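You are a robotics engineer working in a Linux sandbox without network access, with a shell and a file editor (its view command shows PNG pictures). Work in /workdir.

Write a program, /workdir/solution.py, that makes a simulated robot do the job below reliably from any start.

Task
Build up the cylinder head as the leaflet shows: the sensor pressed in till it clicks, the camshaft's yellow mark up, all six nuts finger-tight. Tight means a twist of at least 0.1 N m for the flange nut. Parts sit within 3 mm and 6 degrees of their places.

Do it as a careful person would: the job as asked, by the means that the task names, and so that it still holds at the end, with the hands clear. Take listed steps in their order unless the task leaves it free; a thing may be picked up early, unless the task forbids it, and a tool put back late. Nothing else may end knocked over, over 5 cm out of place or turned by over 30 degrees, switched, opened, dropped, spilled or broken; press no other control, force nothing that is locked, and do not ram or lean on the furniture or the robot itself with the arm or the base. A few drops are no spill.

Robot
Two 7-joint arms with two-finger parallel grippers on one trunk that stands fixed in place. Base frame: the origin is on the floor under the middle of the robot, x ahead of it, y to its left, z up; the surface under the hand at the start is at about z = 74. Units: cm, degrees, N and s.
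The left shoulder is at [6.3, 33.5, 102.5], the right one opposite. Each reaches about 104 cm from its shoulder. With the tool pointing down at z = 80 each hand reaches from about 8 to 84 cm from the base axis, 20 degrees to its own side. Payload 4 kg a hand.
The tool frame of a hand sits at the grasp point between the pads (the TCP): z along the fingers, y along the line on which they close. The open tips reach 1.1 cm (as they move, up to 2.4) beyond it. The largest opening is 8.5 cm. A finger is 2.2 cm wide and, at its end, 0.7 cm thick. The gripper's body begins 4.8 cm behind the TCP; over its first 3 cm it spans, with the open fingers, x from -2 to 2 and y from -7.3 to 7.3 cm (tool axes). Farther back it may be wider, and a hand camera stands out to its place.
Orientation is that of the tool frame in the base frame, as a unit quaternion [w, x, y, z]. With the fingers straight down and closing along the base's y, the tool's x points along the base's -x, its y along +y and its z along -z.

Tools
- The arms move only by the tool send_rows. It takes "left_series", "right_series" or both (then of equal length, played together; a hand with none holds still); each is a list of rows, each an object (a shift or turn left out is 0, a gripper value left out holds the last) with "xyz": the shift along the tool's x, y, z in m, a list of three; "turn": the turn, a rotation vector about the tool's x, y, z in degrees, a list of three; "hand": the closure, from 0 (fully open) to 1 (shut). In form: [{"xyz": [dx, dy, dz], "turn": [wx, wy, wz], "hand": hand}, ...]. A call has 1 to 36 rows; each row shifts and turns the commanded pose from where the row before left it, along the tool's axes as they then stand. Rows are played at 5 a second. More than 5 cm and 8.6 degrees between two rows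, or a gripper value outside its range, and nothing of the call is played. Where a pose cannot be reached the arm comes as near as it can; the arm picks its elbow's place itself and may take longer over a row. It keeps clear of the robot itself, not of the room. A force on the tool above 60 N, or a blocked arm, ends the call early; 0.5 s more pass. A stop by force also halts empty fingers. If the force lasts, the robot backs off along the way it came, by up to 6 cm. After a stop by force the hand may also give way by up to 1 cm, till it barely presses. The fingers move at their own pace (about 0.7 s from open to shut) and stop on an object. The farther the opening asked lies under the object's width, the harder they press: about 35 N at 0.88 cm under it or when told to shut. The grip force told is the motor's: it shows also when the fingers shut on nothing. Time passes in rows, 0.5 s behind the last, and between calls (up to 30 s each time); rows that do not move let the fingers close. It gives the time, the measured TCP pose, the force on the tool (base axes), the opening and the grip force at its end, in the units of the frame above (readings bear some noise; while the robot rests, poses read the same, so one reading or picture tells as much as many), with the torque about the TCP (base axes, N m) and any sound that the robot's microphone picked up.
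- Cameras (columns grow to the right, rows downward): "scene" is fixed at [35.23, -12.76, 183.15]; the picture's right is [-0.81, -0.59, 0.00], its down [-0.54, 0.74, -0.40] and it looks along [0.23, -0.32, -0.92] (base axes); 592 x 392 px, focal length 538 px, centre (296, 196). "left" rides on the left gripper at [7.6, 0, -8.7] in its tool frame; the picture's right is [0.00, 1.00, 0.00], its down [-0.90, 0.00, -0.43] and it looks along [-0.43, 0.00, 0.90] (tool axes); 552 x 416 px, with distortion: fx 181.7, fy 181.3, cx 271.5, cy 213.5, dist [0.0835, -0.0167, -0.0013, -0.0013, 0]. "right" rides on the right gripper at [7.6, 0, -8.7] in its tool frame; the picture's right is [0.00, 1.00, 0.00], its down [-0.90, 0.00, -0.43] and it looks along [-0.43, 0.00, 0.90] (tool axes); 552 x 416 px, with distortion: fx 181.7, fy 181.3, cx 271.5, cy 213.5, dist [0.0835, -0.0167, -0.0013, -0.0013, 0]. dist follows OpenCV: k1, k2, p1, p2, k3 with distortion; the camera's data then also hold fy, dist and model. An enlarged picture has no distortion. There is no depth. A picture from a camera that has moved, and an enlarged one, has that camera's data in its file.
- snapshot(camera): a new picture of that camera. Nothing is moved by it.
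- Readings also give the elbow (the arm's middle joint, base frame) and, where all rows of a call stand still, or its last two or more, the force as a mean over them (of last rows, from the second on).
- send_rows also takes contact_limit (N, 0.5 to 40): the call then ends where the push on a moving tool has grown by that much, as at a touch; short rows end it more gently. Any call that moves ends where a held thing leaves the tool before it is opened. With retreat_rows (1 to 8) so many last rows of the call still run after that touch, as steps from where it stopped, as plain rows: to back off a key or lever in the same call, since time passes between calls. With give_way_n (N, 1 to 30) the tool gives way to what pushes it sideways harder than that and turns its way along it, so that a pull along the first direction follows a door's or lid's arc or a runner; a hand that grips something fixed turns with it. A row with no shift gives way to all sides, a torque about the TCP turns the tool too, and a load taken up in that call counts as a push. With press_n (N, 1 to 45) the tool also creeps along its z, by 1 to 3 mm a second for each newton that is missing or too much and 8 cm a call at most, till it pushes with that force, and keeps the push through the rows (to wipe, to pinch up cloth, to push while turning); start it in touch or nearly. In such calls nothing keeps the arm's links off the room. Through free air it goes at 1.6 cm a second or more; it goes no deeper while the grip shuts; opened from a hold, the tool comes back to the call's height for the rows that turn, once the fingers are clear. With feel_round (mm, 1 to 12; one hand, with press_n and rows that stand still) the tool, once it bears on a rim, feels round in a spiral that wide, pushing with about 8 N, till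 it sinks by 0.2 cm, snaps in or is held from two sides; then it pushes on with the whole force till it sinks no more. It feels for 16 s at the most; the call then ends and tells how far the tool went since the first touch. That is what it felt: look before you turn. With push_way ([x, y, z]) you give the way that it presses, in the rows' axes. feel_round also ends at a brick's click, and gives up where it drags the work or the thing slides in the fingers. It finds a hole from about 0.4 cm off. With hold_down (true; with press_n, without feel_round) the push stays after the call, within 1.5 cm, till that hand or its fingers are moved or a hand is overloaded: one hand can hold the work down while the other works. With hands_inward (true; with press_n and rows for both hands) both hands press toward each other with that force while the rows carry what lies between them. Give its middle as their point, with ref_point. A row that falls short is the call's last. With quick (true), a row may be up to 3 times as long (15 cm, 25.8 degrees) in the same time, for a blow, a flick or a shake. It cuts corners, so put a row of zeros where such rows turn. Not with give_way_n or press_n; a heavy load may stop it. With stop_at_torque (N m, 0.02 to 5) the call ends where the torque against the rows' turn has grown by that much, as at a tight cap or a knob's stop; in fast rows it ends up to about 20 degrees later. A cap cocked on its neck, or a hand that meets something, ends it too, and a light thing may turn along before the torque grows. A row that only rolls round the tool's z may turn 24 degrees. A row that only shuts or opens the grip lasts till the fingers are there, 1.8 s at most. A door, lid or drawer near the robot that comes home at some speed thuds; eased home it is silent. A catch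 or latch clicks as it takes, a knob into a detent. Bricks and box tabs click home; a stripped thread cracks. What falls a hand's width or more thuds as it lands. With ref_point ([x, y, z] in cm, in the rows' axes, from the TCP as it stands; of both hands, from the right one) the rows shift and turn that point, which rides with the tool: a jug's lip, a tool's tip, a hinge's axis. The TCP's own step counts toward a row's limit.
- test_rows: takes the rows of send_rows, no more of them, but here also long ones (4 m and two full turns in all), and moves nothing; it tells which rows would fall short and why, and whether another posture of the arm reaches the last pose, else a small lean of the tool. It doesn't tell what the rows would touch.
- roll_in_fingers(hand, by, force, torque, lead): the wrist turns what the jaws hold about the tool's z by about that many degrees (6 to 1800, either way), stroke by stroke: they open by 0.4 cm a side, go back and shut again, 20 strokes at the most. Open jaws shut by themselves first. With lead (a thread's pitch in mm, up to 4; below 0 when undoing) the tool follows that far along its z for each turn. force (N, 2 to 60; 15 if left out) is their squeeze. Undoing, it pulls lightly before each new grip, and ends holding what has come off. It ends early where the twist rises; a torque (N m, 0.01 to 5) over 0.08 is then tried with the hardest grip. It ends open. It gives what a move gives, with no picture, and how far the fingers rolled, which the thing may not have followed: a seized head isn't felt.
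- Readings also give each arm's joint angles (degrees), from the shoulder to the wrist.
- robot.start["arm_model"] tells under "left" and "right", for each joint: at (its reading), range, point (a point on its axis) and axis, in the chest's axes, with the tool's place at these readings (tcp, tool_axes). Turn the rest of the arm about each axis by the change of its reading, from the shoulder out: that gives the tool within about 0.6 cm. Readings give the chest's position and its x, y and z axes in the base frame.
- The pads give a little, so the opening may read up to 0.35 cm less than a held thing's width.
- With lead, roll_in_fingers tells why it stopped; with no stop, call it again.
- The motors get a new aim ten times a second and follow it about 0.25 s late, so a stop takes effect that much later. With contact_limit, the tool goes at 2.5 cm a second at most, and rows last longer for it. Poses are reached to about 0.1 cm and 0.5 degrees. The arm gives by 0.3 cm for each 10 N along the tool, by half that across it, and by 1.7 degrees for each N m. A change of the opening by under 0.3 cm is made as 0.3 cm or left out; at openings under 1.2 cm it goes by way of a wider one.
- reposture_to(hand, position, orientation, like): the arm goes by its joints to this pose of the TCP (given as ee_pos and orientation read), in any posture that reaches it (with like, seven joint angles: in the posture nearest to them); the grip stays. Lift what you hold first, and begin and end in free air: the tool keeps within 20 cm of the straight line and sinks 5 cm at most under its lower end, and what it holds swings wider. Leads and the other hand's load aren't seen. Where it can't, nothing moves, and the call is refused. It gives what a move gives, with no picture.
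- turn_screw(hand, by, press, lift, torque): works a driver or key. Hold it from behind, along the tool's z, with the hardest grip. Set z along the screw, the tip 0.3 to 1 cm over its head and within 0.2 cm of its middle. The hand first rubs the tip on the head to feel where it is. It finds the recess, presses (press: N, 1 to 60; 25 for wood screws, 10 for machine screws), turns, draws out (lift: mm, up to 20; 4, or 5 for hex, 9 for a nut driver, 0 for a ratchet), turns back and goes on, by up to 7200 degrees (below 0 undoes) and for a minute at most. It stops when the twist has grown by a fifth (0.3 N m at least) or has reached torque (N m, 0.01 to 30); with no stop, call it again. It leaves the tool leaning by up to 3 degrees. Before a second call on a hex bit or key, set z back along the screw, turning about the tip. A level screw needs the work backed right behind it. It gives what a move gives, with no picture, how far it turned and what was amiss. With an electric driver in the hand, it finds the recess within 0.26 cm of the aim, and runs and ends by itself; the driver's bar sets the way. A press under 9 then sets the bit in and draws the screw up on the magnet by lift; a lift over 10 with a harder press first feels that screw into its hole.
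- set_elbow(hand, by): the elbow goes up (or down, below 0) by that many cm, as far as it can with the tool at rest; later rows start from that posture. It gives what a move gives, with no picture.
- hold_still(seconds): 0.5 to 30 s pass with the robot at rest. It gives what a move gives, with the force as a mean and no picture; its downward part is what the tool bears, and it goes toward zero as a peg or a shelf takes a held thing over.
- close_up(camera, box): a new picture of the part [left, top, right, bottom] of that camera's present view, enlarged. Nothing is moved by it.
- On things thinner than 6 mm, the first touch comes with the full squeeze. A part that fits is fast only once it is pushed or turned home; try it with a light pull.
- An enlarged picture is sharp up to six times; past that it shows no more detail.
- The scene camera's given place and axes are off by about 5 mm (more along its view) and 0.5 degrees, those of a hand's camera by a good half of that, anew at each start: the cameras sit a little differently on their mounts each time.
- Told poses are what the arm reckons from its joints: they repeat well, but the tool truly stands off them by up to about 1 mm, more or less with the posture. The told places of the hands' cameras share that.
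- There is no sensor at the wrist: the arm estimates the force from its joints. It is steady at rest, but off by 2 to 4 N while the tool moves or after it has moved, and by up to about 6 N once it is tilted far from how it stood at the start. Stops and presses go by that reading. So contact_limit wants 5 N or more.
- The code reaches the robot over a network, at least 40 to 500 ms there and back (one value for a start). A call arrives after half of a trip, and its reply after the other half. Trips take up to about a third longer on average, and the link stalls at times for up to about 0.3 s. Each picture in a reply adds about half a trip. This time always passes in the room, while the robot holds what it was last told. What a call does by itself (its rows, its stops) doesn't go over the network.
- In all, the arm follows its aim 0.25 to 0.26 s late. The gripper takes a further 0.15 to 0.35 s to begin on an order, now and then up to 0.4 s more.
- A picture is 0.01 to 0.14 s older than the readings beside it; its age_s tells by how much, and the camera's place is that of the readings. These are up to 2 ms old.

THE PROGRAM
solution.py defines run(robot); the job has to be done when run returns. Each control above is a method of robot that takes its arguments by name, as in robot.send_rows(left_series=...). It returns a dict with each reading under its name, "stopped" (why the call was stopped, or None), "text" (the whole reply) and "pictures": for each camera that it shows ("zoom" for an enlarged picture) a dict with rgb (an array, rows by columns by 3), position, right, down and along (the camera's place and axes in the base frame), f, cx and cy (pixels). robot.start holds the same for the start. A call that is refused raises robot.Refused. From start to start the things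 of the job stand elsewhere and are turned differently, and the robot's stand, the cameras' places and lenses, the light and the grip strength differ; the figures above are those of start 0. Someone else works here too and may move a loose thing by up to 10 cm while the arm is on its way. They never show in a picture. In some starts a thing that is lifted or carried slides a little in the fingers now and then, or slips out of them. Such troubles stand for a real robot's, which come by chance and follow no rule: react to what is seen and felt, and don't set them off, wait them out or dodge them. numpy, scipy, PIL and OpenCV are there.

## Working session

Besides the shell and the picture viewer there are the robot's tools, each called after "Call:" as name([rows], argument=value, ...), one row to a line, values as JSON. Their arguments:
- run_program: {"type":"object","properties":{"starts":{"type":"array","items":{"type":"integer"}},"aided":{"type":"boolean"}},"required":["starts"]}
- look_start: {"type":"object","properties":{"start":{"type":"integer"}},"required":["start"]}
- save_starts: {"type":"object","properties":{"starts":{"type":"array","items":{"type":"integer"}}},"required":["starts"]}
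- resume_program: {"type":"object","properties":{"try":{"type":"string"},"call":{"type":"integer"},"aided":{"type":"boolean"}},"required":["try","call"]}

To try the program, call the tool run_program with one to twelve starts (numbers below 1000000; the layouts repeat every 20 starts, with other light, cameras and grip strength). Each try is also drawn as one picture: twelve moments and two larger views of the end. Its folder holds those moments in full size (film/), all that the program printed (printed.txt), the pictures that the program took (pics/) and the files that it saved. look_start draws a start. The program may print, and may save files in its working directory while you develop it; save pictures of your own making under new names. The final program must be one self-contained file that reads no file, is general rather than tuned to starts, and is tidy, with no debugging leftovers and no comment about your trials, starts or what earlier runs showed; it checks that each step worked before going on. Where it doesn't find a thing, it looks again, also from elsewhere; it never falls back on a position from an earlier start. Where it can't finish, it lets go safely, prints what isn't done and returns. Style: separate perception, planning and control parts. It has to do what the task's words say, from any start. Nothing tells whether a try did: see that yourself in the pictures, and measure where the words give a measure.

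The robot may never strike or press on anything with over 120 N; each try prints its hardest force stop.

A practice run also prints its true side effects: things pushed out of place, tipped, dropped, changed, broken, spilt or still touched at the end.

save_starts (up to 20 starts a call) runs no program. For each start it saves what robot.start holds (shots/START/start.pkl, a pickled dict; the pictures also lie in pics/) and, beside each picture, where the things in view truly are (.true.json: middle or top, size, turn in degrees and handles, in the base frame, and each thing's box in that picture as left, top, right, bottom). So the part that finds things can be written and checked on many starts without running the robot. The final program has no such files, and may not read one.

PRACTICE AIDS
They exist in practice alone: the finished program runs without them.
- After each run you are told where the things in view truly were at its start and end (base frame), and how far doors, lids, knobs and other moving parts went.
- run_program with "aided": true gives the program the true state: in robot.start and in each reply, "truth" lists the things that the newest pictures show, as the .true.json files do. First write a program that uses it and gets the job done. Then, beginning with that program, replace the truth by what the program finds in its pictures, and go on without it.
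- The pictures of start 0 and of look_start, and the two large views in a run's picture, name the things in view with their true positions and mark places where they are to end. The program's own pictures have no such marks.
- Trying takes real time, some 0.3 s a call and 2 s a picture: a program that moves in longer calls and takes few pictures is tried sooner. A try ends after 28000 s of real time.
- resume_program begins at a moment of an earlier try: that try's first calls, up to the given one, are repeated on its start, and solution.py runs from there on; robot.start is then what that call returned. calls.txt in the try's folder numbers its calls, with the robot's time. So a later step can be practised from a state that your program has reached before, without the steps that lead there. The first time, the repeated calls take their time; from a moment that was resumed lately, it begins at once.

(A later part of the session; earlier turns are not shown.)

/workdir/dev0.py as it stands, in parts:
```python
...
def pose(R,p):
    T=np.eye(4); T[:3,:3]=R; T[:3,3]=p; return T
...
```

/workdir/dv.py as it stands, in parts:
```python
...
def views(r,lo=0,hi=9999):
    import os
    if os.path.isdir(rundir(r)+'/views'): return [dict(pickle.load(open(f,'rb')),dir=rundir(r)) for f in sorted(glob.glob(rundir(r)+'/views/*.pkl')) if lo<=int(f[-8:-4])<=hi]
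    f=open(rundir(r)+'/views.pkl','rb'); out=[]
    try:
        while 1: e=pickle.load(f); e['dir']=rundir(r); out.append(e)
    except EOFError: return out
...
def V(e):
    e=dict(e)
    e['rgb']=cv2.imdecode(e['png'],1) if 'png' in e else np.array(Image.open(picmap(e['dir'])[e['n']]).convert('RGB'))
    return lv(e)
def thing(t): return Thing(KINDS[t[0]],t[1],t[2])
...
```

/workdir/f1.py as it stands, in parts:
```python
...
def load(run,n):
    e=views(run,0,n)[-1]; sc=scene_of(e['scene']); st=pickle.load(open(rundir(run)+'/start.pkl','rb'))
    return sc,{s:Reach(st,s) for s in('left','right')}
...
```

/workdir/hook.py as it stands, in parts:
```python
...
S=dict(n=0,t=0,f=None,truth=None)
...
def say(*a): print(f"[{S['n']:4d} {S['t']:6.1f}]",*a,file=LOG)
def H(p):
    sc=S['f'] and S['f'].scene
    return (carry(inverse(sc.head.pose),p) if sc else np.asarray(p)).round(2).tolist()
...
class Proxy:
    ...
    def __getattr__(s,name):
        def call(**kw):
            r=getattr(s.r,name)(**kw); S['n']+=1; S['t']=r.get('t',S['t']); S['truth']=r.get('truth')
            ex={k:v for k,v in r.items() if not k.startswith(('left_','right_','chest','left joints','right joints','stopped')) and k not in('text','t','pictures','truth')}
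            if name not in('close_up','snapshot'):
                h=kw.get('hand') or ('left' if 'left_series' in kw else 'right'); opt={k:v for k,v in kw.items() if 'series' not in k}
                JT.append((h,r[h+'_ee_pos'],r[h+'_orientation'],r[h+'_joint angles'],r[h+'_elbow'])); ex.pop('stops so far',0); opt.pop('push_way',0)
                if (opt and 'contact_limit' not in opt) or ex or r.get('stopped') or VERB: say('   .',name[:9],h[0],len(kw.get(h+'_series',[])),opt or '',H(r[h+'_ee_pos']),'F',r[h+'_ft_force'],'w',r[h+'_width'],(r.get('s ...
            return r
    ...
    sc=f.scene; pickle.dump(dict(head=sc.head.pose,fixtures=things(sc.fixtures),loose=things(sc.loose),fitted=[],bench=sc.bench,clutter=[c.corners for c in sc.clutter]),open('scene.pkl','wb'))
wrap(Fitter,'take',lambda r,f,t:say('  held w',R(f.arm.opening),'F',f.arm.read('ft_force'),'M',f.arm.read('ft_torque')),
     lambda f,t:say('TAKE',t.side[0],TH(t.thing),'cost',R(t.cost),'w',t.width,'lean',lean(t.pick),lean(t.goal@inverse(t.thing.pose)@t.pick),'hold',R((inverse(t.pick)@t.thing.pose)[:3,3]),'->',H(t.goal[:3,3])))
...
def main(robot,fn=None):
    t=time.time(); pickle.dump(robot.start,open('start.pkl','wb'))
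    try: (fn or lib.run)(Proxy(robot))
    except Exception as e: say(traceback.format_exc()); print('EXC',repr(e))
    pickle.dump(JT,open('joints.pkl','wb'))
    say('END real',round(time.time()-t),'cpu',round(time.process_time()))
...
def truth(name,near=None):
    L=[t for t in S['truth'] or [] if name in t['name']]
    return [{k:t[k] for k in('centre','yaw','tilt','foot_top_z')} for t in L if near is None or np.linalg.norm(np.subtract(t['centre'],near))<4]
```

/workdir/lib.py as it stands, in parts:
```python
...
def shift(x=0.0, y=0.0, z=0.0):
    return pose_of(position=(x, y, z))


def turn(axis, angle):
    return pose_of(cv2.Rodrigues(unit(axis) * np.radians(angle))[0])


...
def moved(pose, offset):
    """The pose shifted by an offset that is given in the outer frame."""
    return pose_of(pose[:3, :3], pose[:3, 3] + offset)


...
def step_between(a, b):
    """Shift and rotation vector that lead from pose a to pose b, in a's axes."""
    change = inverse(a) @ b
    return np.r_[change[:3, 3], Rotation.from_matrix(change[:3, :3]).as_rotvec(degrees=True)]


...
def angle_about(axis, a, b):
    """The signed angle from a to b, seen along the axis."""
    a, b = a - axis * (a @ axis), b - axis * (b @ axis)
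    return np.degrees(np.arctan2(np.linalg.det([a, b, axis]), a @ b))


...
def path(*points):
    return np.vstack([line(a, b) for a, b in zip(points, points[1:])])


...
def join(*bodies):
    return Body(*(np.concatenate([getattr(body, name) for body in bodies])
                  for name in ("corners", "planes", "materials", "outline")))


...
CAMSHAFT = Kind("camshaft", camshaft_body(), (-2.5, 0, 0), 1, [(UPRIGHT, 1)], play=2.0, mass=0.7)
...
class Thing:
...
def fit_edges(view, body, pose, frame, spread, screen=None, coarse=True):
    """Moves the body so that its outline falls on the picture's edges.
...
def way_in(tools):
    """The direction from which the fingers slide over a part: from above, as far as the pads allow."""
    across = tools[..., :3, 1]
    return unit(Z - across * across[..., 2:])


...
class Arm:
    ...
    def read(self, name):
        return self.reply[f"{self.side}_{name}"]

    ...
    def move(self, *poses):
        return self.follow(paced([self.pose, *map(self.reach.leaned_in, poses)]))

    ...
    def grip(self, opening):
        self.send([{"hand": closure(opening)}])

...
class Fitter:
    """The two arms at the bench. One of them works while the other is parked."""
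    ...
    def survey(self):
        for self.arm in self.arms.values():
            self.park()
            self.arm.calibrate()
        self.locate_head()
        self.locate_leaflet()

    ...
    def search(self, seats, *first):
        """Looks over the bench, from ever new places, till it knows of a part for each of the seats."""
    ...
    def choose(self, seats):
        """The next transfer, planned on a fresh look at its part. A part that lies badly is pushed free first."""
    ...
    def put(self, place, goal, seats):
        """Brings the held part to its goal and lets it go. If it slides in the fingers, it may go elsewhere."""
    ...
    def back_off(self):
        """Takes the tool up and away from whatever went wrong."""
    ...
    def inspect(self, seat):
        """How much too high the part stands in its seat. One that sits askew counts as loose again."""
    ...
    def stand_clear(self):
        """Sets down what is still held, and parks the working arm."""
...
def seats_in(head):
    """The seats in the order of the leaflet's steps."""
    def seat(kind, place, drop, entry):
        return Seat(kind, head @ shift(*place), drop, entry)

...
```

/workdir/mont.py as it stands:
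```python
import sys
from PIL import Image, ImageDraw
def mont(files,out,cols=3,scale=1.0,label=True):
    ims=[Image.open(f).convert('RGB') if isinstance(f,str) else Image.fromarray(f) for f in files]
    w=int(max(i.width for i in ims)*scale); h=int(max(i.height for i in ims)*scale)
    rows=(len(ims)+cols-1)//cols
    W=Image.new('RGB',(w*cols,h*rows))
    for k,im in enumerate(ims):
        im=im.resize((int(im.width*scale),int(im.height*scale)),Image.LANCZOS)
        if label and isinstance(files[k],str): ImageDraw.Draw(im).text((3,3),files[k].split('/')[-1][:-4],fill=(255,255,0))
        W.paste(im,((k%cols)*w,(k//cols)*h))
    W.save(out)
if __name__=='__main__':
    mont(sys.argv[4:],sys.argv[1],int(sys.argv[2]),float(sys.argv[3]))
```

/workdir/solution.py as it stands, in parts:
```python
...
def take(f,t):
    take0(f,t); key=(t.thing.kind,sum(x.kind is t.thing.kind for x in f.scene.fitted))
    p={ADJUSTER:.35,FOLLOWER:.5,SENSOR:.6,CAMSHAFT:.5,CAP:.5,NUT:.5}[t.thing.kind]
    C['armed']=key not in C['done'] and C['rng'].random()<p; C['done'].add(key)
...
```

```bash
cd /workdir && cat mc2.py; ls scenes; grep -h -A3 "PUT camshaft seat" runs/0[23]*/log.txt | grep seated | awk '{print $(NF-2)}' | tr '\n' ' '; echo; grep -h -B6 "PUT camshaft seat" runs/0[23]*/log.txt | grep inhand | cut -c14-90 | tail -32
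```

```text
"""every rest of every kind at a random open place: is there a chain of transfers to a seat?"""
from mc import *
for i in range(int(sys.argv[1][1:]),20,2):
    run=RUNS[i]; out=[]
    for kind in SMALL_KINDS:
        sc,R,seats=staged(run,kind); sc.loose=[t for t in sc.loose if t.kind is not kind]; P=Planner(sc,R,[])
        stops=P.stops(kind,kind.rests); cost=P.onward_costs(seats,stops)
        up=np.array([s.pose[2,:3] for s in stops]); r=[]
        for rest,_ in kind.rests:
            m=np.linalg.norm(up-rest[2,:3],axis=1)<.01; r.append(f"{np.median(cost[m]):.0f}/{cost[m].max():.0f}")
        out.append(kind.name[-6:]+' '+' '.join(r))
    print(i,' | '.join(out),flush=True)
0.pkl
1.pkl
10.pkl
11.pkl
12.pkl
13.pkl
14.pkl
15.pkl
16.pkl
17.pkl
18.pkl
19.pkl
2.pkl
5.pkl
6.pkl
7.pkl
8.pkl
9.pkl
n0.pkl
n1.pkl
n10.pkl
n11.pkl
n12.pkl
n13.pkl
n14.pkl
n15.pkl
n16.pkl
n17.pkl
n18.pkl
n19.pkl
n2.pkl
n31.pkl
n40.pkl
n43.pkl
n44.pkl
n47.pkl
n50.pkl
n52.pkl
n57.pkl
n6.pkl
n64.pkl
n7.pkl
n8.pkl
n9.pkl
1.72, 1.94, -1.75, 0.5, 1.79, -1.1, -0.17, 0.42, -0.01, 0.06, -5.3, -0.69, 0.83, 0.9, -3.18, -2.05, -1.61, -2.8, -0.32, -1.1, 0.31, 0.74, 1.61, -1.72, 3.84, 4.0, 5.05, -2.69, 2.91, -0.11, 1.65, 0.41, 
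   inhand SLID s 0.73 [-0.03, 0.03, 0.4, -1.77, 3.82, -0.14] true-fit [0.0, -
   inhand  s 0.77 [-0.0, -0.01, -0.0, 0.02, -0.03, 0.07] true-fit [0.03, -0.1
   inhand  s 0.81 [0.04, 0.01, 0.07, -0.46, 1.07, 0.02] true-fit [0.03, 0.01,
   inhand  s 0.77 [0.0, -0.0, 0.06, -0.12, -0.91, -0.02] true-fit [-0.02, 0.0
   inhand  s 0.81 [-0.0, -0.0, -0.03, 0.36, 0.33, 0.12] true-fit [0.07, -0.01
   inhand  s 0.79 [-0.05, 0.01, 0.76, -0.04, -5.68, 0.08] true-fit [0.08, -0.
   inhand  s 0.8 [0.01, 0.01, 0.01, 0.53, 0.36, -0.06] true-fit [0.05, 0.04, 
   inhand  s 0.83 [-0.03, 0.03, 0.74, -0.46, -5.55, 0.23] true-fit [-0.08, -0
   inhand  s 0.78 [0.04, 0.01, 0.02, 0.03, -0.41, 0.16] true-fit [0.05, 0.0, 
   inhand  s 0.78 [0.01, 0.01, -0.03, -0.23, -0.04, -0.09] true-fit [0.16, -0
   inhand  s 0.73 [0.0, 0.02, 0.25, 0.49, 5.22, -0.1] true-fit [0.13, -0.06, 
   inhand  s 0.79 [-0.02, 0.0, 0.11, -0.07, -2.1, 0.14] true-fit [-0.15, 0.03
   inhand  s 0.8 [-0.02, 0.0, 0.07, 1.37, 1.55, 0.03] true-fit [-0.07, 0.03, 
   inhand  s 0.8 [-0.02, 0.0, -0.02, -0.02, 0.11, -0.06] true-fit [-0.06, -0.
   inhand  s 0.8 [0.03, 0.01, 0.04, 0.23, -0.79, 0.06] true-fit [-0.08, -0.06
   inhand  s 0.73 [0.02, 0.01, 0.15, -0.11, 2.95, -0.02] true-fit [0.1, 0.05,
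   inhand  s 0.79 [0.01, 0.0, 0.02, 0.3, 0.3, -0.03] true-fit [-0.05, 0.1, -0
   inhand  s 0.71 [-0.01, -0.01, 0.01, -0.03, -0.01, -0.01] true-fit [-0.02, 
   inhand  s 0.81 [0.04, 0.01, 0.03, -0.04, 0.69, -0.1] true-fit [-0.11, 0.13
   inhand  s 0.7 [0.03, 0.0, 0.1, 0.18, 2.11, -0.01] true-fit [-0.01, 0.03, -
   inhand  s 0.82 [0.04, 0.01, 0.01, 0.3, 0.35, -0.06] true-fit [0.08, -0.01,
   inhand  s 0.73 [-0.02, -0.0, 0.06, -0.02, -0.93, -0.07] true-fit [-0.07, 0
   inhand  s 0.77 [0.03, 0.01, -0.01, -0.1, 0.27, -0.07] true-fit [0.16, -0.0
   inhand  s 0.76 [0.01, -0.01, 0.03, 0.19, 0.57, 0.16] true-fit [0.01, -0.04
   inhand  s 0.8 [-0.03, -0.01, 0.21, 0.61, -4.45, -0.12] 
   inhand  s 0.77 [-0.0, 0.02, 0.73, -0.45, -5.41, 0.06] 
   inhand  s 0.8 [-0.06, 0.03, 0.69, -0.47, -5.05, 0.13] 
   inhand  s 0.74 [-0.07, 0.03, 0.81, 0.24, -5.78, 0.19] 
   inhand  s 0.79 [0.0, -0.01, 0.12, 0.24, -2.44, -0.02] 
   inhand  s 0.79 [0.02, -0.0, 0.04, 0.02, -0.84, -0.04] 
   inhand  s 0.8 [-0.03, 0.01, 0.1, 0.35, 2.5, -0.18] 
   inhand  s 0.79 [0.01, 0.01, 0.03, 0.89, 0.2, 0.06] 
```

```bash
cd /workdir && for f in runs/0[123]*/log.txt; do grep -H -B4 "TROUBLE.*\(left the tool\|did not come up\)" $f | grep -E "send_rows|TROUBLE take" | sed 's/runs.//; s/.log.txt//' | cut -c1-150; done | head -50
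```

```text
019_start8-[ 389  925.8]    . send_rows r 15  [25.71, 8.26, 13.65] F [-0.5, -0.4, -1.9] w 0.0 stopped in row 6 (right hand): the held thing left the t
020_start40-[ 153  318.3]    . send_rows r 3  [-40.86, 3.12, 6.96] F [0.3, -0.8, -2.1] w 0.0 stopped in row 3 (right hand): the held thing left the to
020_start40:[ 153  318.3] TROUBLE take the roller follower did not come up
020_start46-[ 198  373.3]    . send_rows l 28  [-24.87, -2.92, 15.03] F [0.1, 0.7, 0.9] w 0.0 stopped in row 14 (left hand): the held thing left the t
020_start50-[  47   73.2]    . send_rows r 3  [9.67, 10.34, 8.3] F [-2.1, 1.7, 2.6] w 0.0 stopped in row 3 (right hand): the held thing left the tool;
020_start50:[  47   73.2] TROUBLE take the lash adjuster did not come up
020_start50-[ 213  602.0]    . send_rows r 31  [-15.79, -6.16, 17.49] F [-2.2, -0.4, 1.2] w 0.99 stopped in row 11 (right hand): the held thing left t
020_start58-[ 224  448.2]    . send_rows r 3  [4.9, 15.39, 3.94] F [-0.4, -0.2, -4.9] w 1.85 stopped in row 3 (right hand): the arm was blocked; the c
020_start58:[ 224  448.2] TROUBLE take the camshaft did not come up
027_start69-[ 152  289.4]    . send_rows r 22  [6.29, 16.05, 11.1] F [1.1, 0.2, 1.0] w 0.65 stopped in row 6 (right hand): the held thing left the too
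027_start73-[ 235  541.8]    . send_rows l 11  [-37.87, 4.36, 6.82] F [1.7, -0.6, 0.2] w 0.0 stopped in row 7 (left hand): the held thing left the too
027_start98-[ 124  246.4]    . send_rows l 14  [-5.68, 0.61, 16.77] F [-0.4, -0.3, -0.7] w 0.0 stopped in row 11 (left hand): the held thing left the 
028_start14-[  87  161.1]    . send_rows r 3  [-8.75, -12.58, 8.3] F [1.3, 0.1, -0.5] w 0.0 stopped in row 3 (right hand): the held thing left the too
028_start14:[  87  161.1] TROUBLE take the lash adjuster did not come up
028_start8-[  84  142.7]    . send_rows r 11  [-12.22, -7.22, 18.15] F [-0.6, 0.5, -0.2] w 0.0 stopped in row 7 (right hand): the held thing left the 
028_start8-[  96  168.4]    . send_rows r 16  [2.98, 5.93, 18.18] F [-1.6, -2.0, -0.1] w 0.0 stopped in row 11 (right hand): the held thing left the t
029_start111-[ 296  592.0]    . send_rows r 16  [7.58, 1.17, 18.77] F [-0.9, 0.7, -0.7] w 0.0 stopped in row 12 (right hand): the held thing left the 
029_start118-[ 129  247.5]    . send_rows l 14  [-24.7, 5.54, 13.15] F [-0.4, 0.7, 2.5] w 0.63 stopped in row 6 (left hand): the held thing left the t
029_start118-[ 553 2040.5]    . send_rows r 15  [16.86, 1.12, 17.47] F [1.9, -1.0, 0.1] w 0.0 stopped in row 7 (right hand): the held thing left the t
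030_start108-[ 252  499.2]    . send_rows r 24  [-2.3, 16.91, 15.65] F [1.4, 1.3, -0.1] w 3.31 stopped in row 6 (right hand): the held thing left the 
030_start108-[ 772 1652.1]    . send_rows r 3  [5.99, -4.84, 13.1] F [0.4, 0.5, -0.4] w 0.0 stopped in row 3 (right hand): the held thing left the too
030_start108:[ 772 1652.1] TROUBLE take the flange nut did not come up
031_start6-[ 166  358.7]    . send_rows r 12  [19.17, 1.54, 16.61] F [0.9, -1.2, 0.7] w 0.0 stopped in row 6 (right hand): the held thing left the too
035_start110-[  53   84.5]    . send_rows r 14  [3.26, 4.38, 19.54] F [0.6, -0.3, -1.5] w 0.0 stopped in row 6 (right hand): the held thing left the t
035_start110-[ 203  381.8]    . send_rows r 12  [-7.22, 2.92, 18.41] F [1.5, 0.0, -2.3] w 0.64 stopped in row 8 (right hand): the held thing left the 
035_start110-[ 258  501.0]    . send_rows r 3  [-32.3, 17.22, 6.89] F [0.4, -0.6, -0.8] w 0.0 stopped in row 3 (right hand): the held thing left the t
035_start110:[ 258  501.0] TROUBLE take the roller follower did not come up
035_start117-[ 116  267.0]    . send_rows l 19  [-9.47, -8.3, 16.76] F [-0.6, -2.2, 1.5] w 0.0 stopped in row 7 (left hand): the held thing left the t
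035_start123-[ 615 1372.0]    . send_rows r 3  [40.61, 3.28, 7.62] F [2.7, 0.1, 1.6] w 0.0 stopped in row 3 (right hand): the held thing left the tool
035_start123:[ 615 1372.0] TROUBLE take the bearing cap did not come up
035_start98-[ 464 1009.2]    . send_rows r 14  [36.93, -5.01, 12.39] F [-0.4, 3.5, 0.6] w 0.0 stopped in row 6 (right hand): the held thing left the t
035_start98-[ 511 1133.6]    . send_rows r 3  [45.99, 1.68, 6.17] F [-0.6, -0.2, 0.6] w 5.51 stopped in row 3 (right hand): the held thing left the to
035_start98:[ 511 1133.6] TROUBLE take the bearing cap did not come up
```

```bash
cd /workdir && cat > camdev.py <<'E'
"""dev: put the camshaft in again and again; where does it roll?"""
import sys; sys.path.insert(0,'/workdir'); import hook
from hook import *
def tilt(f,tag):
    f.robot.snapshot(camera=f.arm.side); say('  TRUE',tag,[(H(t['centre']),t['tilt']) for t in truth('camshaft') if t['centre'][2]>80],f.arm.read('ft_force'),f.arm.read('ft_torque'))
def let_go(f,play):
    arm=f.arm; tilt(f,'lowered'); arm.load=None; arm.grip(arm.opening+play); tilt(f,'opened')
    backed=moved(arm.pose,2*way_in(arm.pose)); arm.move(backed,moved(backed,2*Z)); tilt(f,'left')
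Fitter.let_go=let_go
def go(robot):
    f=Fitter(robot); f.survey(); seats=seats_in(f.scene.head.pose)[3]; f.search(seats); seat=seats[0]
    for k in range(6):
        try:
            t=f.choose(seats); f.take(t); tilt(f,'taken')
            if f.put(t.seat,t.goal,seats) is seat:
                f.inspect(seat); th=seat.thing; f.scene.fitted.remove(th); f.scene.loose.append(Thing(CAMSHAFT,S['fit'].pose,.7)); seat.thing=None
        except Trouble: f.back_off()
    f.stand_clear()
def run(robot): hook.main(robot,go)
E
cp camdev.py solution.py; cat mc.py | head -60
```

```text
"""random placements near fixtures: can the part be taken or shoved? mc.py h0|h1 N"""
from dv import *
np.set_printoptions(suppress=True,precision=1,linewidth=200)
RUNS=['026_start41','026_start42','020_start43','026_start64','026_start45','020_start46','020_start47','026_start48','026_start49','020_start50','026_start51','020_start52','026_start53','026_start54','026_start55','020_start56','020_start57','026_start78','026_start59','020_start40']
def staged(run,kind):
    sc=scene_of(pickle.load(open(rundir(run)+'/scene.pkl','rb'))); st=pickle.load(open(rundir(run)+'/start.pkl','rb'))
    for seats in seats_in(sc.head.pose):
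        k=seats[0].kind
        if k is kind: break
        sc.loose=[t for t in sc.loose if t.kind is not k]; sc.fitted+=[Thing(k,s.pose) for s in seats]
    return sc,{s:Reach(st,s) for s in('left','right')},seats
def case(seed):
    rng=np.random.default_rng(seed); run=RUNS[seed%20]; kind=[ADJUSTER,FOLLOWER,SENSOR,CAP,NUT][rng.choice(5,p=[.22,.25,.23,.13,.17])]
    sc,R,seats=staged(run,kind); own=[t for t in sc.loose if t.kind is kind]
    if not own: return
    old=own[rng.integers(len(own))]; sc.loose.remove(old); rel=sc.ground.raised_by(*(t.body for t in sc.loose))
    for _ in range(200):
        rest=kind.rests[rng.integers(len(kind.rests))][0] if rng.random()<.4 else kind.rests[kind is SENSOR][0]
        if kind is SENSOR: rest=ON_SIDE
        spot=old.middle*[1,1,0]+74*Z+turn(Z,rng.uniform(0,360))[:3,0]*rng.uniform(4,10)
        pose=kind.laid(rest,rng.uniform(0,360),spot)
        if rel.clearance([pose],kind.skin)[0]>-.05 and sc.inland(spot)>2: break
    else: return
    t=Thing(kind,pose); sc.loose.append(t); return run,sc,R,seats,t
if __name__=='__main__':
    n=bad=sh=0; half=int(sys.argv[1][1:])
    for seed in (range(half,int(sys.argv[2]),2) if len(sys.argv)==3 else list(map(int,sys.argv[2:]))[half::2]):
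        c=case(seed)
        if not c: continue
        run,sc,R,seats,t=c; n+=1; P=Planner(sc,R,[]); cost=P.taking_cost(t)
        if cost>8:
            t0=time.time(); s=P.shove(t); sh+=1
            if s is None or len(sys.argv)>3:
                bad+=np.isinf(cost) and s is None; print(seed,run[-2:],t.kind.name[-8:],carry(inverse(sc.head.pose),t.middle),'up',t.pose[2,:3],'yaw',round(heading((inverse(sc.head.pose)@t.pose)[:3,[2,1][int(abs(t.pose[2,2])>.5 or t.kind in (FOLLOWER,CAP))]])),'cost',round(cost,1),'far',round(min(np.linalg.norm((t.middle-r.shoulder)[:2]) for r in R.values())),s and sc.head.pose[:3,:3].T@s.push,round(time.time()-t0))
    print('n',n,'shove',sh,'bad',bad)
```

Call:
run_program(starts=[110,123,134], aided=true)

```text
start 110: the program ran to its end; ended at 238 s after 166 calls; force stops 0; side effects: none; picture: runs/036_start110/film.png
truly, at the start (base frame, cm): lash adjuster middle [77.8, -5.8, 75.8], turned 122.0 degrees; roller follower middle [64.2, -15.0, 75.8], turned 73.0 degrees; lash adjuster middle [48.0, -26.0, 75.8], turned -6.0 degrees; roller follower middle [72.3, -48.0, 74.9], turned -180.0 degrees; lash adjuster middle [51.4, -56.1, 75.8], turned 97.0 degrees; roller follower middle [87.4, -31.6, 74.9], turned 79.0 degrees; lash adjuster middle [81.9, -23.4, 75.8], turned -166.0 degrees; roller follower middle [63.2, -45.2, 74.9], turned 151.0 degrees; camshaft middle [36.0, -59.0, 78.1], turned 122.0 degrees; bearing cap middle [38.9, -37.0, 74.9], turned -45.0 degrees; bearing cap middle [56.9, -59.8, 74.9], turned -91.0 degrees; bearing cap middle [28.1, -73.9, 74.9], turned 148.0 degrees; flange nut middle [15.9, -59.9, 74.6], turned 138.0 degrees; flange nut middle [14.9, -73.0, 74.6],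 turned -132.0 degrees; flange nut middle [32.9, -42.1, 74.6], turned -170.0 degrees; flange nut middle [28.4, -85.7, 74.6], turned 144.0 degrees
truly, at the end (base frame, cm): lash adjuster middle [77.8, -5.8, 75.8], turned 122.0 degrees; roller follower middle [64.2, -15.0, 75.8], turned 73.0 degrees; lash adjuster middle [48.0, -26.0, 75.8], turned -6.0 degrees; roller follower middle [72.3, -48.0, 74.9], turned -180.0 degrees; lash adjuster middle [51.4, -56.1, 75.8], turned 97.0 degrees; roller follower middle [87.4, -31.6, 74.9], turned 79.0 degrees; lash adjuster middle [81.9, -23.4, 75.8], turned -166.0 degrees; roller follower middle [63.2, -45.2, 74.9], turned 151.0 degrees; camshaft middle [52.1, -41.2, 85.3], turned -135.0 degrees; bearing cap middle [38.9, -37.0, 74.9], turned -45.0 degrees; bearing cap middle [56.9, -59.8, 74.9], turned -91.0 degrees; bearing cap middle [28.1, -73.9, 74.9], turned 148.0 degrees; flange nut middle [15.9, -59.9, 74.6], turned 138.0 degrees; flange nut middle [14.9, -73.0, 74.6], turned -132.0 degrees; flange nut middle [32.9, -42.1, 74.6], turned -170.0 degrees; flange nut middle [28.4, -85.7, 74.6], turned 144.0 degrees

start 123: the program ran to its end; ended at 268 s after 164 calls; force stops 0; side effects: none; picture: runs/036_start123/film.png
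truly, at the start (base frame, cm): lash adjuster middle [74.5, 32.8, 75.8], turned 91.0 degrees; roller follower middle [81.9, 24.2, 74.9], turned -144.0 degrees; lash adjuster middle [75.2, 13.8, 74.6], turned 91.0 degrees; roller follower middle [58.1, 18.6, 74.9], turned 91.0 degrees; lash adjuster middle [66.9, 19.3, 74.6], turned 179.0 degrees; roller follower middle [52.2, 30.8, 74.9], turned -134.0 degrees; lash adjuster middle [83.2, 15.0, 75.8], turned 33.0 degrees; roller follower middle [80.0, 2.8, 74.9], turned -66.0 degrees; camshaft middle [71.2, -22.1, 78.1], turned -180.0 degrees; bearing cap middle [82.5, -4.5, 74.9], turned 150.0 degrees; bearing cap middle [69.2, -39.1, 74.9], turned -133.0 degrees; bearing cap middle [61.6, -33.5, 74.9], turned -141.0 degrees; flange nut middle [72.7, -33.0, 74.6], turned -131.0 degrees; flange nut middle [60.4, -50.9, 74.6], turned -72.0 degrees; flange nut middle [72.5, -28.4, 74.6], turned 113.0 degrees; flange nut middle [54.1, -31.7, 74.6], turned -160.0 degrees
truly, at the end (base frame, cm): lash adjuster middle [74.5, 32.8, 75.8], turned 91.0 degrees; roller follower middle [81.9, 24.2, 74.9], turned -144.0 degrees; lash adjuster middle [75.2, 13.8, 74.6], turned 91.0 degrees; roller follower middle [58.1, 18.6, 74.9], turned 91.0 degrees; lash adjuster middle [66.9, 19.3, 74.6], turned 179.0 degrees; roller follower middle [52.2, 30.8, 74.9], turned -134.0 degrees; lash adjuster middle [83.2, 15.0, 75.8], turned 33.0 degrees; roller follower middle [80.0, 2.8, 74.9], turned -66.0 degrees; camshaft middle [66.0, 2.7, 85.3], turned -90.0 degrees; bearing cap middle [82.5, -4.5, 74.9], turned 150.0 degrees; bearing cap middle [69.2, -39.1, 74.9], turned -133.0 degrees; bearing cap middle [61.6, -33.5, 74.9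], turned -141.0 degrees; flange nut middle [72.7, -33.0, 74.6], turned -131.0 degrees; flange nut middle [60.4, -50.9, 74.6], turned -72.0 degrees; flange nut middle [72.5, -28.4, 74.6], turned 113.0 degrees; flange nut middle [54.1, -31.7, 74.6], turned -160.0 degrees

start 134: the program ran to its end; ended at 254 s after 163 calls; force stops 0; side effects: none; picture: runs/036_start134/film.png
truly, at the start (base frame, cm): lash adjuster middle [66.8, -47.9, 75.8], turned 142.0 degrees; roller follower middle [69.7, -53.4, 74.9], turned -20.0 degrees; roller follower middle [61.5, -21.0, 75.4], turned 6.0 degrees; lash adjuster middle [51.6, -29.6, 75.8], turned 147.0 degrees; roller follower middle [86.4, -39.9, 74.9], turned 15.0 degrees; lash adjuster middle [48.3, -34.0, 75.8], turned -39.0 degrees; roller follower middle [57.8, -63.2, 74.9], turned -63.0 degrees; camshaft middle [38.2, -66.3, 78.1], turned 135.0 degrees; bearing cap middle [17.9, -82.6, 74.9], turned -149.0 degrees; bearing cap middle [15.5, -65.4, 74.9], turned 118.0 degrees; bearing cap middle [7.8, -79.6, 74.9], turned -78.0 degrees; flange nut middle [32.9, -44.9, 74.6], turned 23.0 degrees; flange nut middle [44.2, -81.3, 74.6], turned 32.0 degrees; flange nut middle [23.0, -65.6, 74.6], turned -150.0 degrees; flange nut middle [22.6, -59.2, 74.6], turned 44.0 degrees; flange nut middle [26.7, -74.0, 74.6], turned 105.0 degrees
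truly, at the end (base frame, cm): lash adjuster middle [66.8, -47.9, 75.8], turned 142.0 degrees; roller follower middle [69.7, -53.4, 74.9], turned -20.0 degrees; lash adjuster middle [50.6, -61.8, 75.8], turned -156.0 degrees; roller follower middle [61.5, -21.0, 75.4], turned 6.0 degrees; lash adjuster middle [51.6, -29.6, 75.8], turned 147.0 degrees; roller follower middle [86.4, -39.9, 74.9], turned 15.0 degrees; lash adjuster middle [48.3, -34.0, 75.8], turned -39.0 degrees; roller follower middle [57.8, -63.2, 74.9], turned -63.0 degrees; camshaft middle [52.1, -48.3, 85.3], turned -135.0 degrees; bearing cap middle [17.9, -82.6, 74.9], turned -149.0 degrees; bearing cap middle [15.5, -65.4, 74.9], turned 118.0 degrees; bearing cap middle [7.8, -79.6, 74.9], turned -78.0 degrees; flange nut middle [32.9, -44.9, 74.6], turned 23.0 degrees; flange nut middle [44.2, -81.3, 74.6], turned 32.0 degrees; flange nut middle [23.0, -65.6, 74.6], turned -150.0 degrees; flange nut middle [22.6, -59.2, 74.6], turned 44.0 degrees
```

```bash
cd /workdir && cat > g8.py <<'E'
import re,sys
for r in sys.argv[1:]:
    print('==',r); o=''
    for l in open(f'runs/{r}/log.txt'):
        l=l[14:].strip()
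        if l.startswith('TAKE'): print(o); o='up'+re.search(r'up\[\S+ (\S+),',l)[1]+' '+re.search(r'lean.*hold \S+ \S+ \S+',l)[0]
        elif l.startswith('held'): o+=' w'+l.split()[2]
        elif l.startswith('TRUE'):
            m=re.search(r'\], ([\d.]+)\)\] (\[.*?\])',l); o+=f' {l.split()[1]}:{m[1] if m else None}'+(m[2] if m and 'lowered' in l else '')
        elif l.startswith('inhand'): o+=' inhand'+','.join(l.split(',')[3:5])
        elif l.startswith('seated'): o+=' seen'+l.split(',')[3]
        elif l.startswith('TROUBLE'): o+=' !'+l[8:24]
    print(o)
E
python3 g8.py 036_start110 036_start123 036_start134
```

```text
== 036_start110

up-0.0 lean 0 0 hold [-5.25, -0.0, 1.24] w1.88 taken:1 inhand 0.4, 3.54 lowered:3[1.3, -2.6, -3.9] opened:5 left:5 seen -4.8 seen -4.82 !inspect the cams lowered:5[-0.2, -0.4, -0.1] opened:5 left:5
up-0.09 lean 1 4 hold [-5.25, -0.0, 1.24] w1.88 taken:4 inhand 0.84, 2.54 lowered:1[0.1, -1.0, -5.7] opened:1 left:1 seen 0.32
up-0.0 lean 0 0 hold [-5.25, -0.0, 1.24] w1.88 taken:6 inhand -0.52, 4.77 lowered:3[0.8, -0.8, -4.8] opened:1 left:1 seen 0.96
up0.02 lean 1 0 hold [-5.25, -0.0, 1.24] w1.88 taken:3 inhand -1.42, 1.13 lowered:0[1.0, -0.9, -5.5] opened:0 left:0 seen -1.04
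up-0.02 lean 1 0 hold [-5.25, -0.0, 1.24] !grasp the finger lowered:1[-2.4, 1.1, 1.3] opened:0 left:0
up0.0 lean 4 4 hold [5.25, 0.0, 1.24] w1.88 taken:2 inhand 0.19, -0.53 lowered:1[3.0, 1.3, -4.4] opened:2 left:2 seen 1.28
== 036_start123

up-0.01 lean 7 8 hold [-5.25, -0.0, 1.24] w1.82 taken:4 inhand 1.55, 3.46 lowered:2[0.7, 0.0, -3.8] opened:1 left:1 seen -0.2
up-0.01 lean 7 8 hold [-5.25, -0.0, 1.24] !grasp the finger lowered:3[-0.6, 0.6, 0.8] opened:3 left:3
up-0.01 lean 1 0 hold [5.25, 0.0, 1.24] !grasp the finger lowered:4[-1.0, -0.5, 1.9] opened:5 left:5
up-0.05 lean 3 0 hold [5.25, 0.0, 1.64] w1.89 taken:5 inhand 0.42, -4.58 lowered:3[0.7, 0.6, -2.2] opened:4 left:4 seen 4.3 seen 5.01 !inspect the cams lowered:4[2.6, 0.9, 1.5] opened:4 left:4
up0.08 lean 1 4 hold [5.25, 0.0, 1.64] w1.82 taken:11 inhand 0.5, -4.2 lowered:5[1.2, 0.0, -3.7] opened:7 left:7 seen 6.53 seen 6.94 !inspect the cams lowered:7[2.3, 0.0, 1.4] opened:7 left:7
up0.12 lean 3 4 hold [5.25, 0.0, 1.64] w1.89 taken:13 inhand 0.6, -3.59 lowered:5[1.5, -0.9, -3.5] opened:6 left:6 seen 6.37 seen 5.8 !inspect the cams lowered:6[1.5, 0.0, 0.9] opened:6 left:6
== 036_start134

up-0.0 lean 0 0 hold [-5.25, -0.0, 1.24] w1.88 taken:0 inhand -0.57, 0.39 lowered:0[-1.8, -1.5, -0.9] opened:0 left:0 seen 0.44
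up-0.0 lean 0 0 hold [-5.25, -0.0, 1.24] w1.88 taken:1 inhand -0.79, 0.52 lowered:0[0.1, -2.0, -4.6] opened:0 left:0 seen -0.34
up-0.0 lean 0 0 hold [-5.25, -0.0, 1.24] !grasp the finger lowered:1[-4.1, 0.5, 1.8] opened:1 left:1
up-0.03 lean 2 0 hold [5.25, 0.0, 1.24] w1.88 taken:1 inhand 0.24, -0.5 lowered:1[-0.2, 0.1, 0.0] opened:1 left:1 seen 0.98
up0.02 lean 3 4 hold [5.25, 0.0, 1.24] w1.83 taken:4 inhand 0.42, -0.99 lowered:3[0.0, -1.0, -4.7] opened:4 left:4 seen 4.16 seen 4.47 !inspect the cams lowered:4[-1.3, -1.5, 0.1] opened:4 left:4
up0.08 lean 1 4 hold [5.25, 0.0, 1.24] w1.83 taken:10 inhand 0.46, -3.7 lowered:3[-0.6, -1.2, -2.2] opened:4 left:4 seen 3.86 seen 4.54 !inspect the cams lowered:4[0.6, -0.6, 0.8] opened:4 left:4
```

```bash
cd /workdir && export OMP_NUM_THREADS=1 OPENBLAS_NUM_THREADS=1; cat > g9.py <<'E'
"""in-hand roll of the camshaft for several spreads, against the roll seen afterwards"""
from dv import *
import re
for d in sorted(glob.glob('runs/02[789]*/views')+glob.glob('runs/03*/views')):
    r=d.split('/')[1]; log=open(f'runs/{r}/log.txt').read()
    for m in re.finditer(r'\[ *(\d+) [^\n]*inhand[^\n]*\n(?:(?![^\n]*inhand)[^\n]*\n){0,9}?[^\n]*PUT camshaft seat[^\n]*\n(?:[^\n]*\n){0,4}?[^\n]*seated s \S+ \[([^\n]*)\]',log):
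        n=int(m[1]); after=float(m[2].split(',')[3]); e=views(r,n,n)[0]; v=V(e); load=thing(e['load']); tool=e['pose']
        contact=tool@shift(z=1.6)@turn(Y,angle_about(Y,Z,-tool[2,:3])); out=[]
        for roll in (0.7,2,4):
            f=fit_edges(v,CAMSHAFT.body,tool@load.pose,contact,(0.06,0.04,0.02,roll,0.15*CAMSHAFT.radius,0.7)); s=step_between(tool@load.pose,f.pose); out.append((s[3],f.support))
        f2=fit_edges(v,CAMSHAFT.body,f.pose,f.pose,(0.02,0.02,0.02,4,0.2,0.2)); out.append((step_between(tool@load.pose,f2.pose)[3],f2.support))
        true=after+out[0][0]
        print(r[-8:],n,'x%+.0f'%load.pose[0,3],'w %.2f pitch %+.1f true %+.1f |'%(e['w'],s[4],true),'  '.join('%+.1f (%.2f)'%(a-true,b) for a,b in out))
E
python3 g9.py
```

```text
_start62 249 x+5 w 1.88 pitch -5.5 true +0.9 | -0.4 (0.83)  +1.6 (0.81)  +2.6 (0.83)  +3.2 (0.83)
_start65 249 x+5 w 1.89 pitch +0.4 true +0.0 | +0.0 (0.78)  -0.0 (0.78)  -0.0 (0.78)  -0.1 (0.78)
_start69 258 x-5 w 1.89 pitch -0.0 true +0.3 | -0.1 (0.78)  -0.0 (0.78)  -0.0 (0.78)  -0.0 (0.78)
_start73 293 x-5 w 1.85 pitch +5.2 true -5.8 | +5.3 (0.73)  +3.9 (0.75)  +3.8 (0.75)  +0.2 (0.78)
_start73 326 x+5 w 1.88 pitch +2.1 true -0.8 | +0.7 (0.79)  +0.5 (0.79)  +0.3 (0.78)  +0.4 (0.80)
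_start75 282 x-5 w 1.84 pitch +1.5 true -0.5 | -0.8 (0.80)  -1.0 (0.80)  -1.1 (0.80)  -1.1 (0.81)
start100 274 x-5 w 1.87 pitch +0.1 true +0.9 | -0.9 (0.80)  -0.9 (0.80)  -0.9 (0.80)  -0.9 (0.80)
start104 298 x+5 w 1.85 pitch +0.8 true -3.0 | +3.2 (0.80)  +3.9 (0.80)  +4.2 (0.80)  +4.5 (0.80)
start107 238 x-5 w 1.88 pitch +2.9 true -1.9 | +2.0 (0.73)  +0.1 (0.75)  +3.1 (0.73)  +0.1 (0.75)
start111 265 x-5 w 1.85 pitch +0.5 true -1.9 | +1.6 (0.79)  +1.7 (0.78)  +1.7 (0.77)  +1.7 (0.78)
start118 358 x-5 w 1.89 pitch -0.0 true -2.8 | +2.8 (0.71)  +0.4 (0.67)  +2.8 (0.71)  +0.3 (0.69)
start119 246 x-5 w 1.89 pitch +0.7 true -0.3 | +0.3 (0.81)  +0.3 (0.81)  +0.3 (0.81)  +0.3 (0.80)
start101 384 x-5 w 1.83 pitch +2.2 true -1.3 | +1.1 (0.70)  -1.2 (0.70)  -1.2 (0.69)  -1.2 (0.70)
start108 379 x-5 w 1.89 pitch +0.4 true +0.0 | -0.3 (0.82)  -0.3 (0.82)  -0.4 (0.82)  -0.4 (0.82)
start112 431 x+5 w 1.85 pitch +0.9 true +0.7 | -0.7 (0.73)  -0.7 (0.74)  -0.8 (0.73)  -0.8 (0.74)
start114 291 x-5 w 1.89 pitch +0.3 true +1.7 | -1.6 (0.77)  -1.6 (0.77)  -1.6 (0.76)  -1.6 (0.77)
start115 675 x-5 w 1.85 pitch +0.6 true -1.9 | +1.7 (0.76)  +1.6 (0.75)  +1.6 (0.76)  +1.6 (0.76)
start110 435 x+5 w 1.84 pitch +4.3 true +4.4 | -3.8 (0.80)  -1.2 (0.80)  +0.1 (0.81)  +0.8 (0.82)
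start110 490 x+5 w 1.84 pitch -5.3 true +4.5 | -4.0 (0.77)  -1.0 (0.78)  +0.9 (0.79)  +1.7 (0.80)
start110 521 x+5 w 1.84 pitch -5.1 true +5.5 | -5.0 (0.80)  -3.0 (0.82)  -2.0 (0.82)  -1.2 (0.81)
start117 377 x+5 w 1.88 pitch -5.7 true -2.9 | +2.7 (0.74)  +1.8 (0.74)  +1.1 (0.73)  +0.7 (0.73)
start123 600 x+5 w 1.82 pitch +2.4 true +3.1 | -2.9 (0.79)  -2.0 (0.79)  -1.4 (0.78)  -0.8 (0.78)
start134 343 x+5 w 1.88 pitch +0.8 true -0.1 | +0.1 (0.79)  +0.1 (0.78)  +0.1 (0.79)  +0.1 (0.78)
_start84 635 x-5 w 1.89 pitch +2.5 true +1.3 | -1.6 (0.80)  -1.7 (0.80)  -1.7 (0.80)  -1.7 (0.80)
_start98 433 x-5 w 1.87 pitch +0.2 true -0.5 | -0.4 (0.79)  +1.1 (0.77)  +1.1 (0.76)  +1.3 (0.76)
start110 54 x-5 w 1.88 pitch +3.6 true -5.2 | +4.8 (0.74)  +2.0 (0.78)  +2.0 (0.78)  +2.0 (0.77)
start110 82 x-5 w 1.88 pitch +2.5 true -0.5 | -0.3 (0.78)  -0.9 (0.77)  -0.9 (0.78)  -1.0 (0.78)
start110 102 x-5 w 1.88 pitch +4.9 true +1.5 | -1.0 (0.75)  +2.2 (0.80)  +2.2 (0.80)  +2.1 (0.82)
start110 122 x-5 w 1.88 pitch +1.1 true +0.4 | +1.0 (0.77)  +1.2 (0.78)  +1.2 (0.78)  +1.2 (0.78)
start110 155 x+5 w 1.88 pitch +0.5 true +1.5 | -1.3 (0.82)  -0.8 (0.83)  -0.6 (0.82)  -0.4 (0.82)
start123 42 x-5 w 1.82 pitch +3.2 true -1.7 | +0.2 (0.74)  -0.1 (0.74)  -0.3 (0.74)  -0.3 (0.75)
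start123 89 x+5 w 1.89 pitch +4.5 true +4.7 | -4.3 (0.79)  -2.7 (0.78)  -1.9 (0.77)  -1.4 (0.77)
start123 117 x+5 w 1.82 pitch +4.1 true +7.0 | -6.5 (0.78)  -4.2 (0.79)  -2.8 (0.79)  -1.8 (0.80)
start123 146 x+5 w 1.82 pitch +3.5 true +7.0 | -6.4 (0.78)  -4.1 (0.78)  -2.6 (0.78)  -1.5 (0.79)
start134 43 x-5 w 1.88 pitch +0.4 true +1.0 | -0.4 (0.83)  -0.4 (0.83)  -0.4 (0.83)  -0.4 (0.83)
start134 63 x-5 w 1.88 pitch +0.5 true +0.4 | +0.3 (0.83)  +0.4 (0.82)  +0.4 (0.82)  +0.4 (0.83)
start134 97 x+5 w 1.88 pitch +0.5 true +1.2 | -1.0 (0.81)  -0.4 (0.80)  -0.0 (0.80)  +0.1 (0.80)
start134 117 x+5 w 1.83 pitch +1.0 true +4.6 | -4.2 (0.81)  -2.9 (0.81)  -2.2 (0.80)  -1.8 (0.81)
start134 145 x+5 w 1.83 pitch +3.7 true +4.3 | -3.9 (0.77)  -2.1 (0.78)  -1.1 (0.78)  -0.6 (0.79)
```

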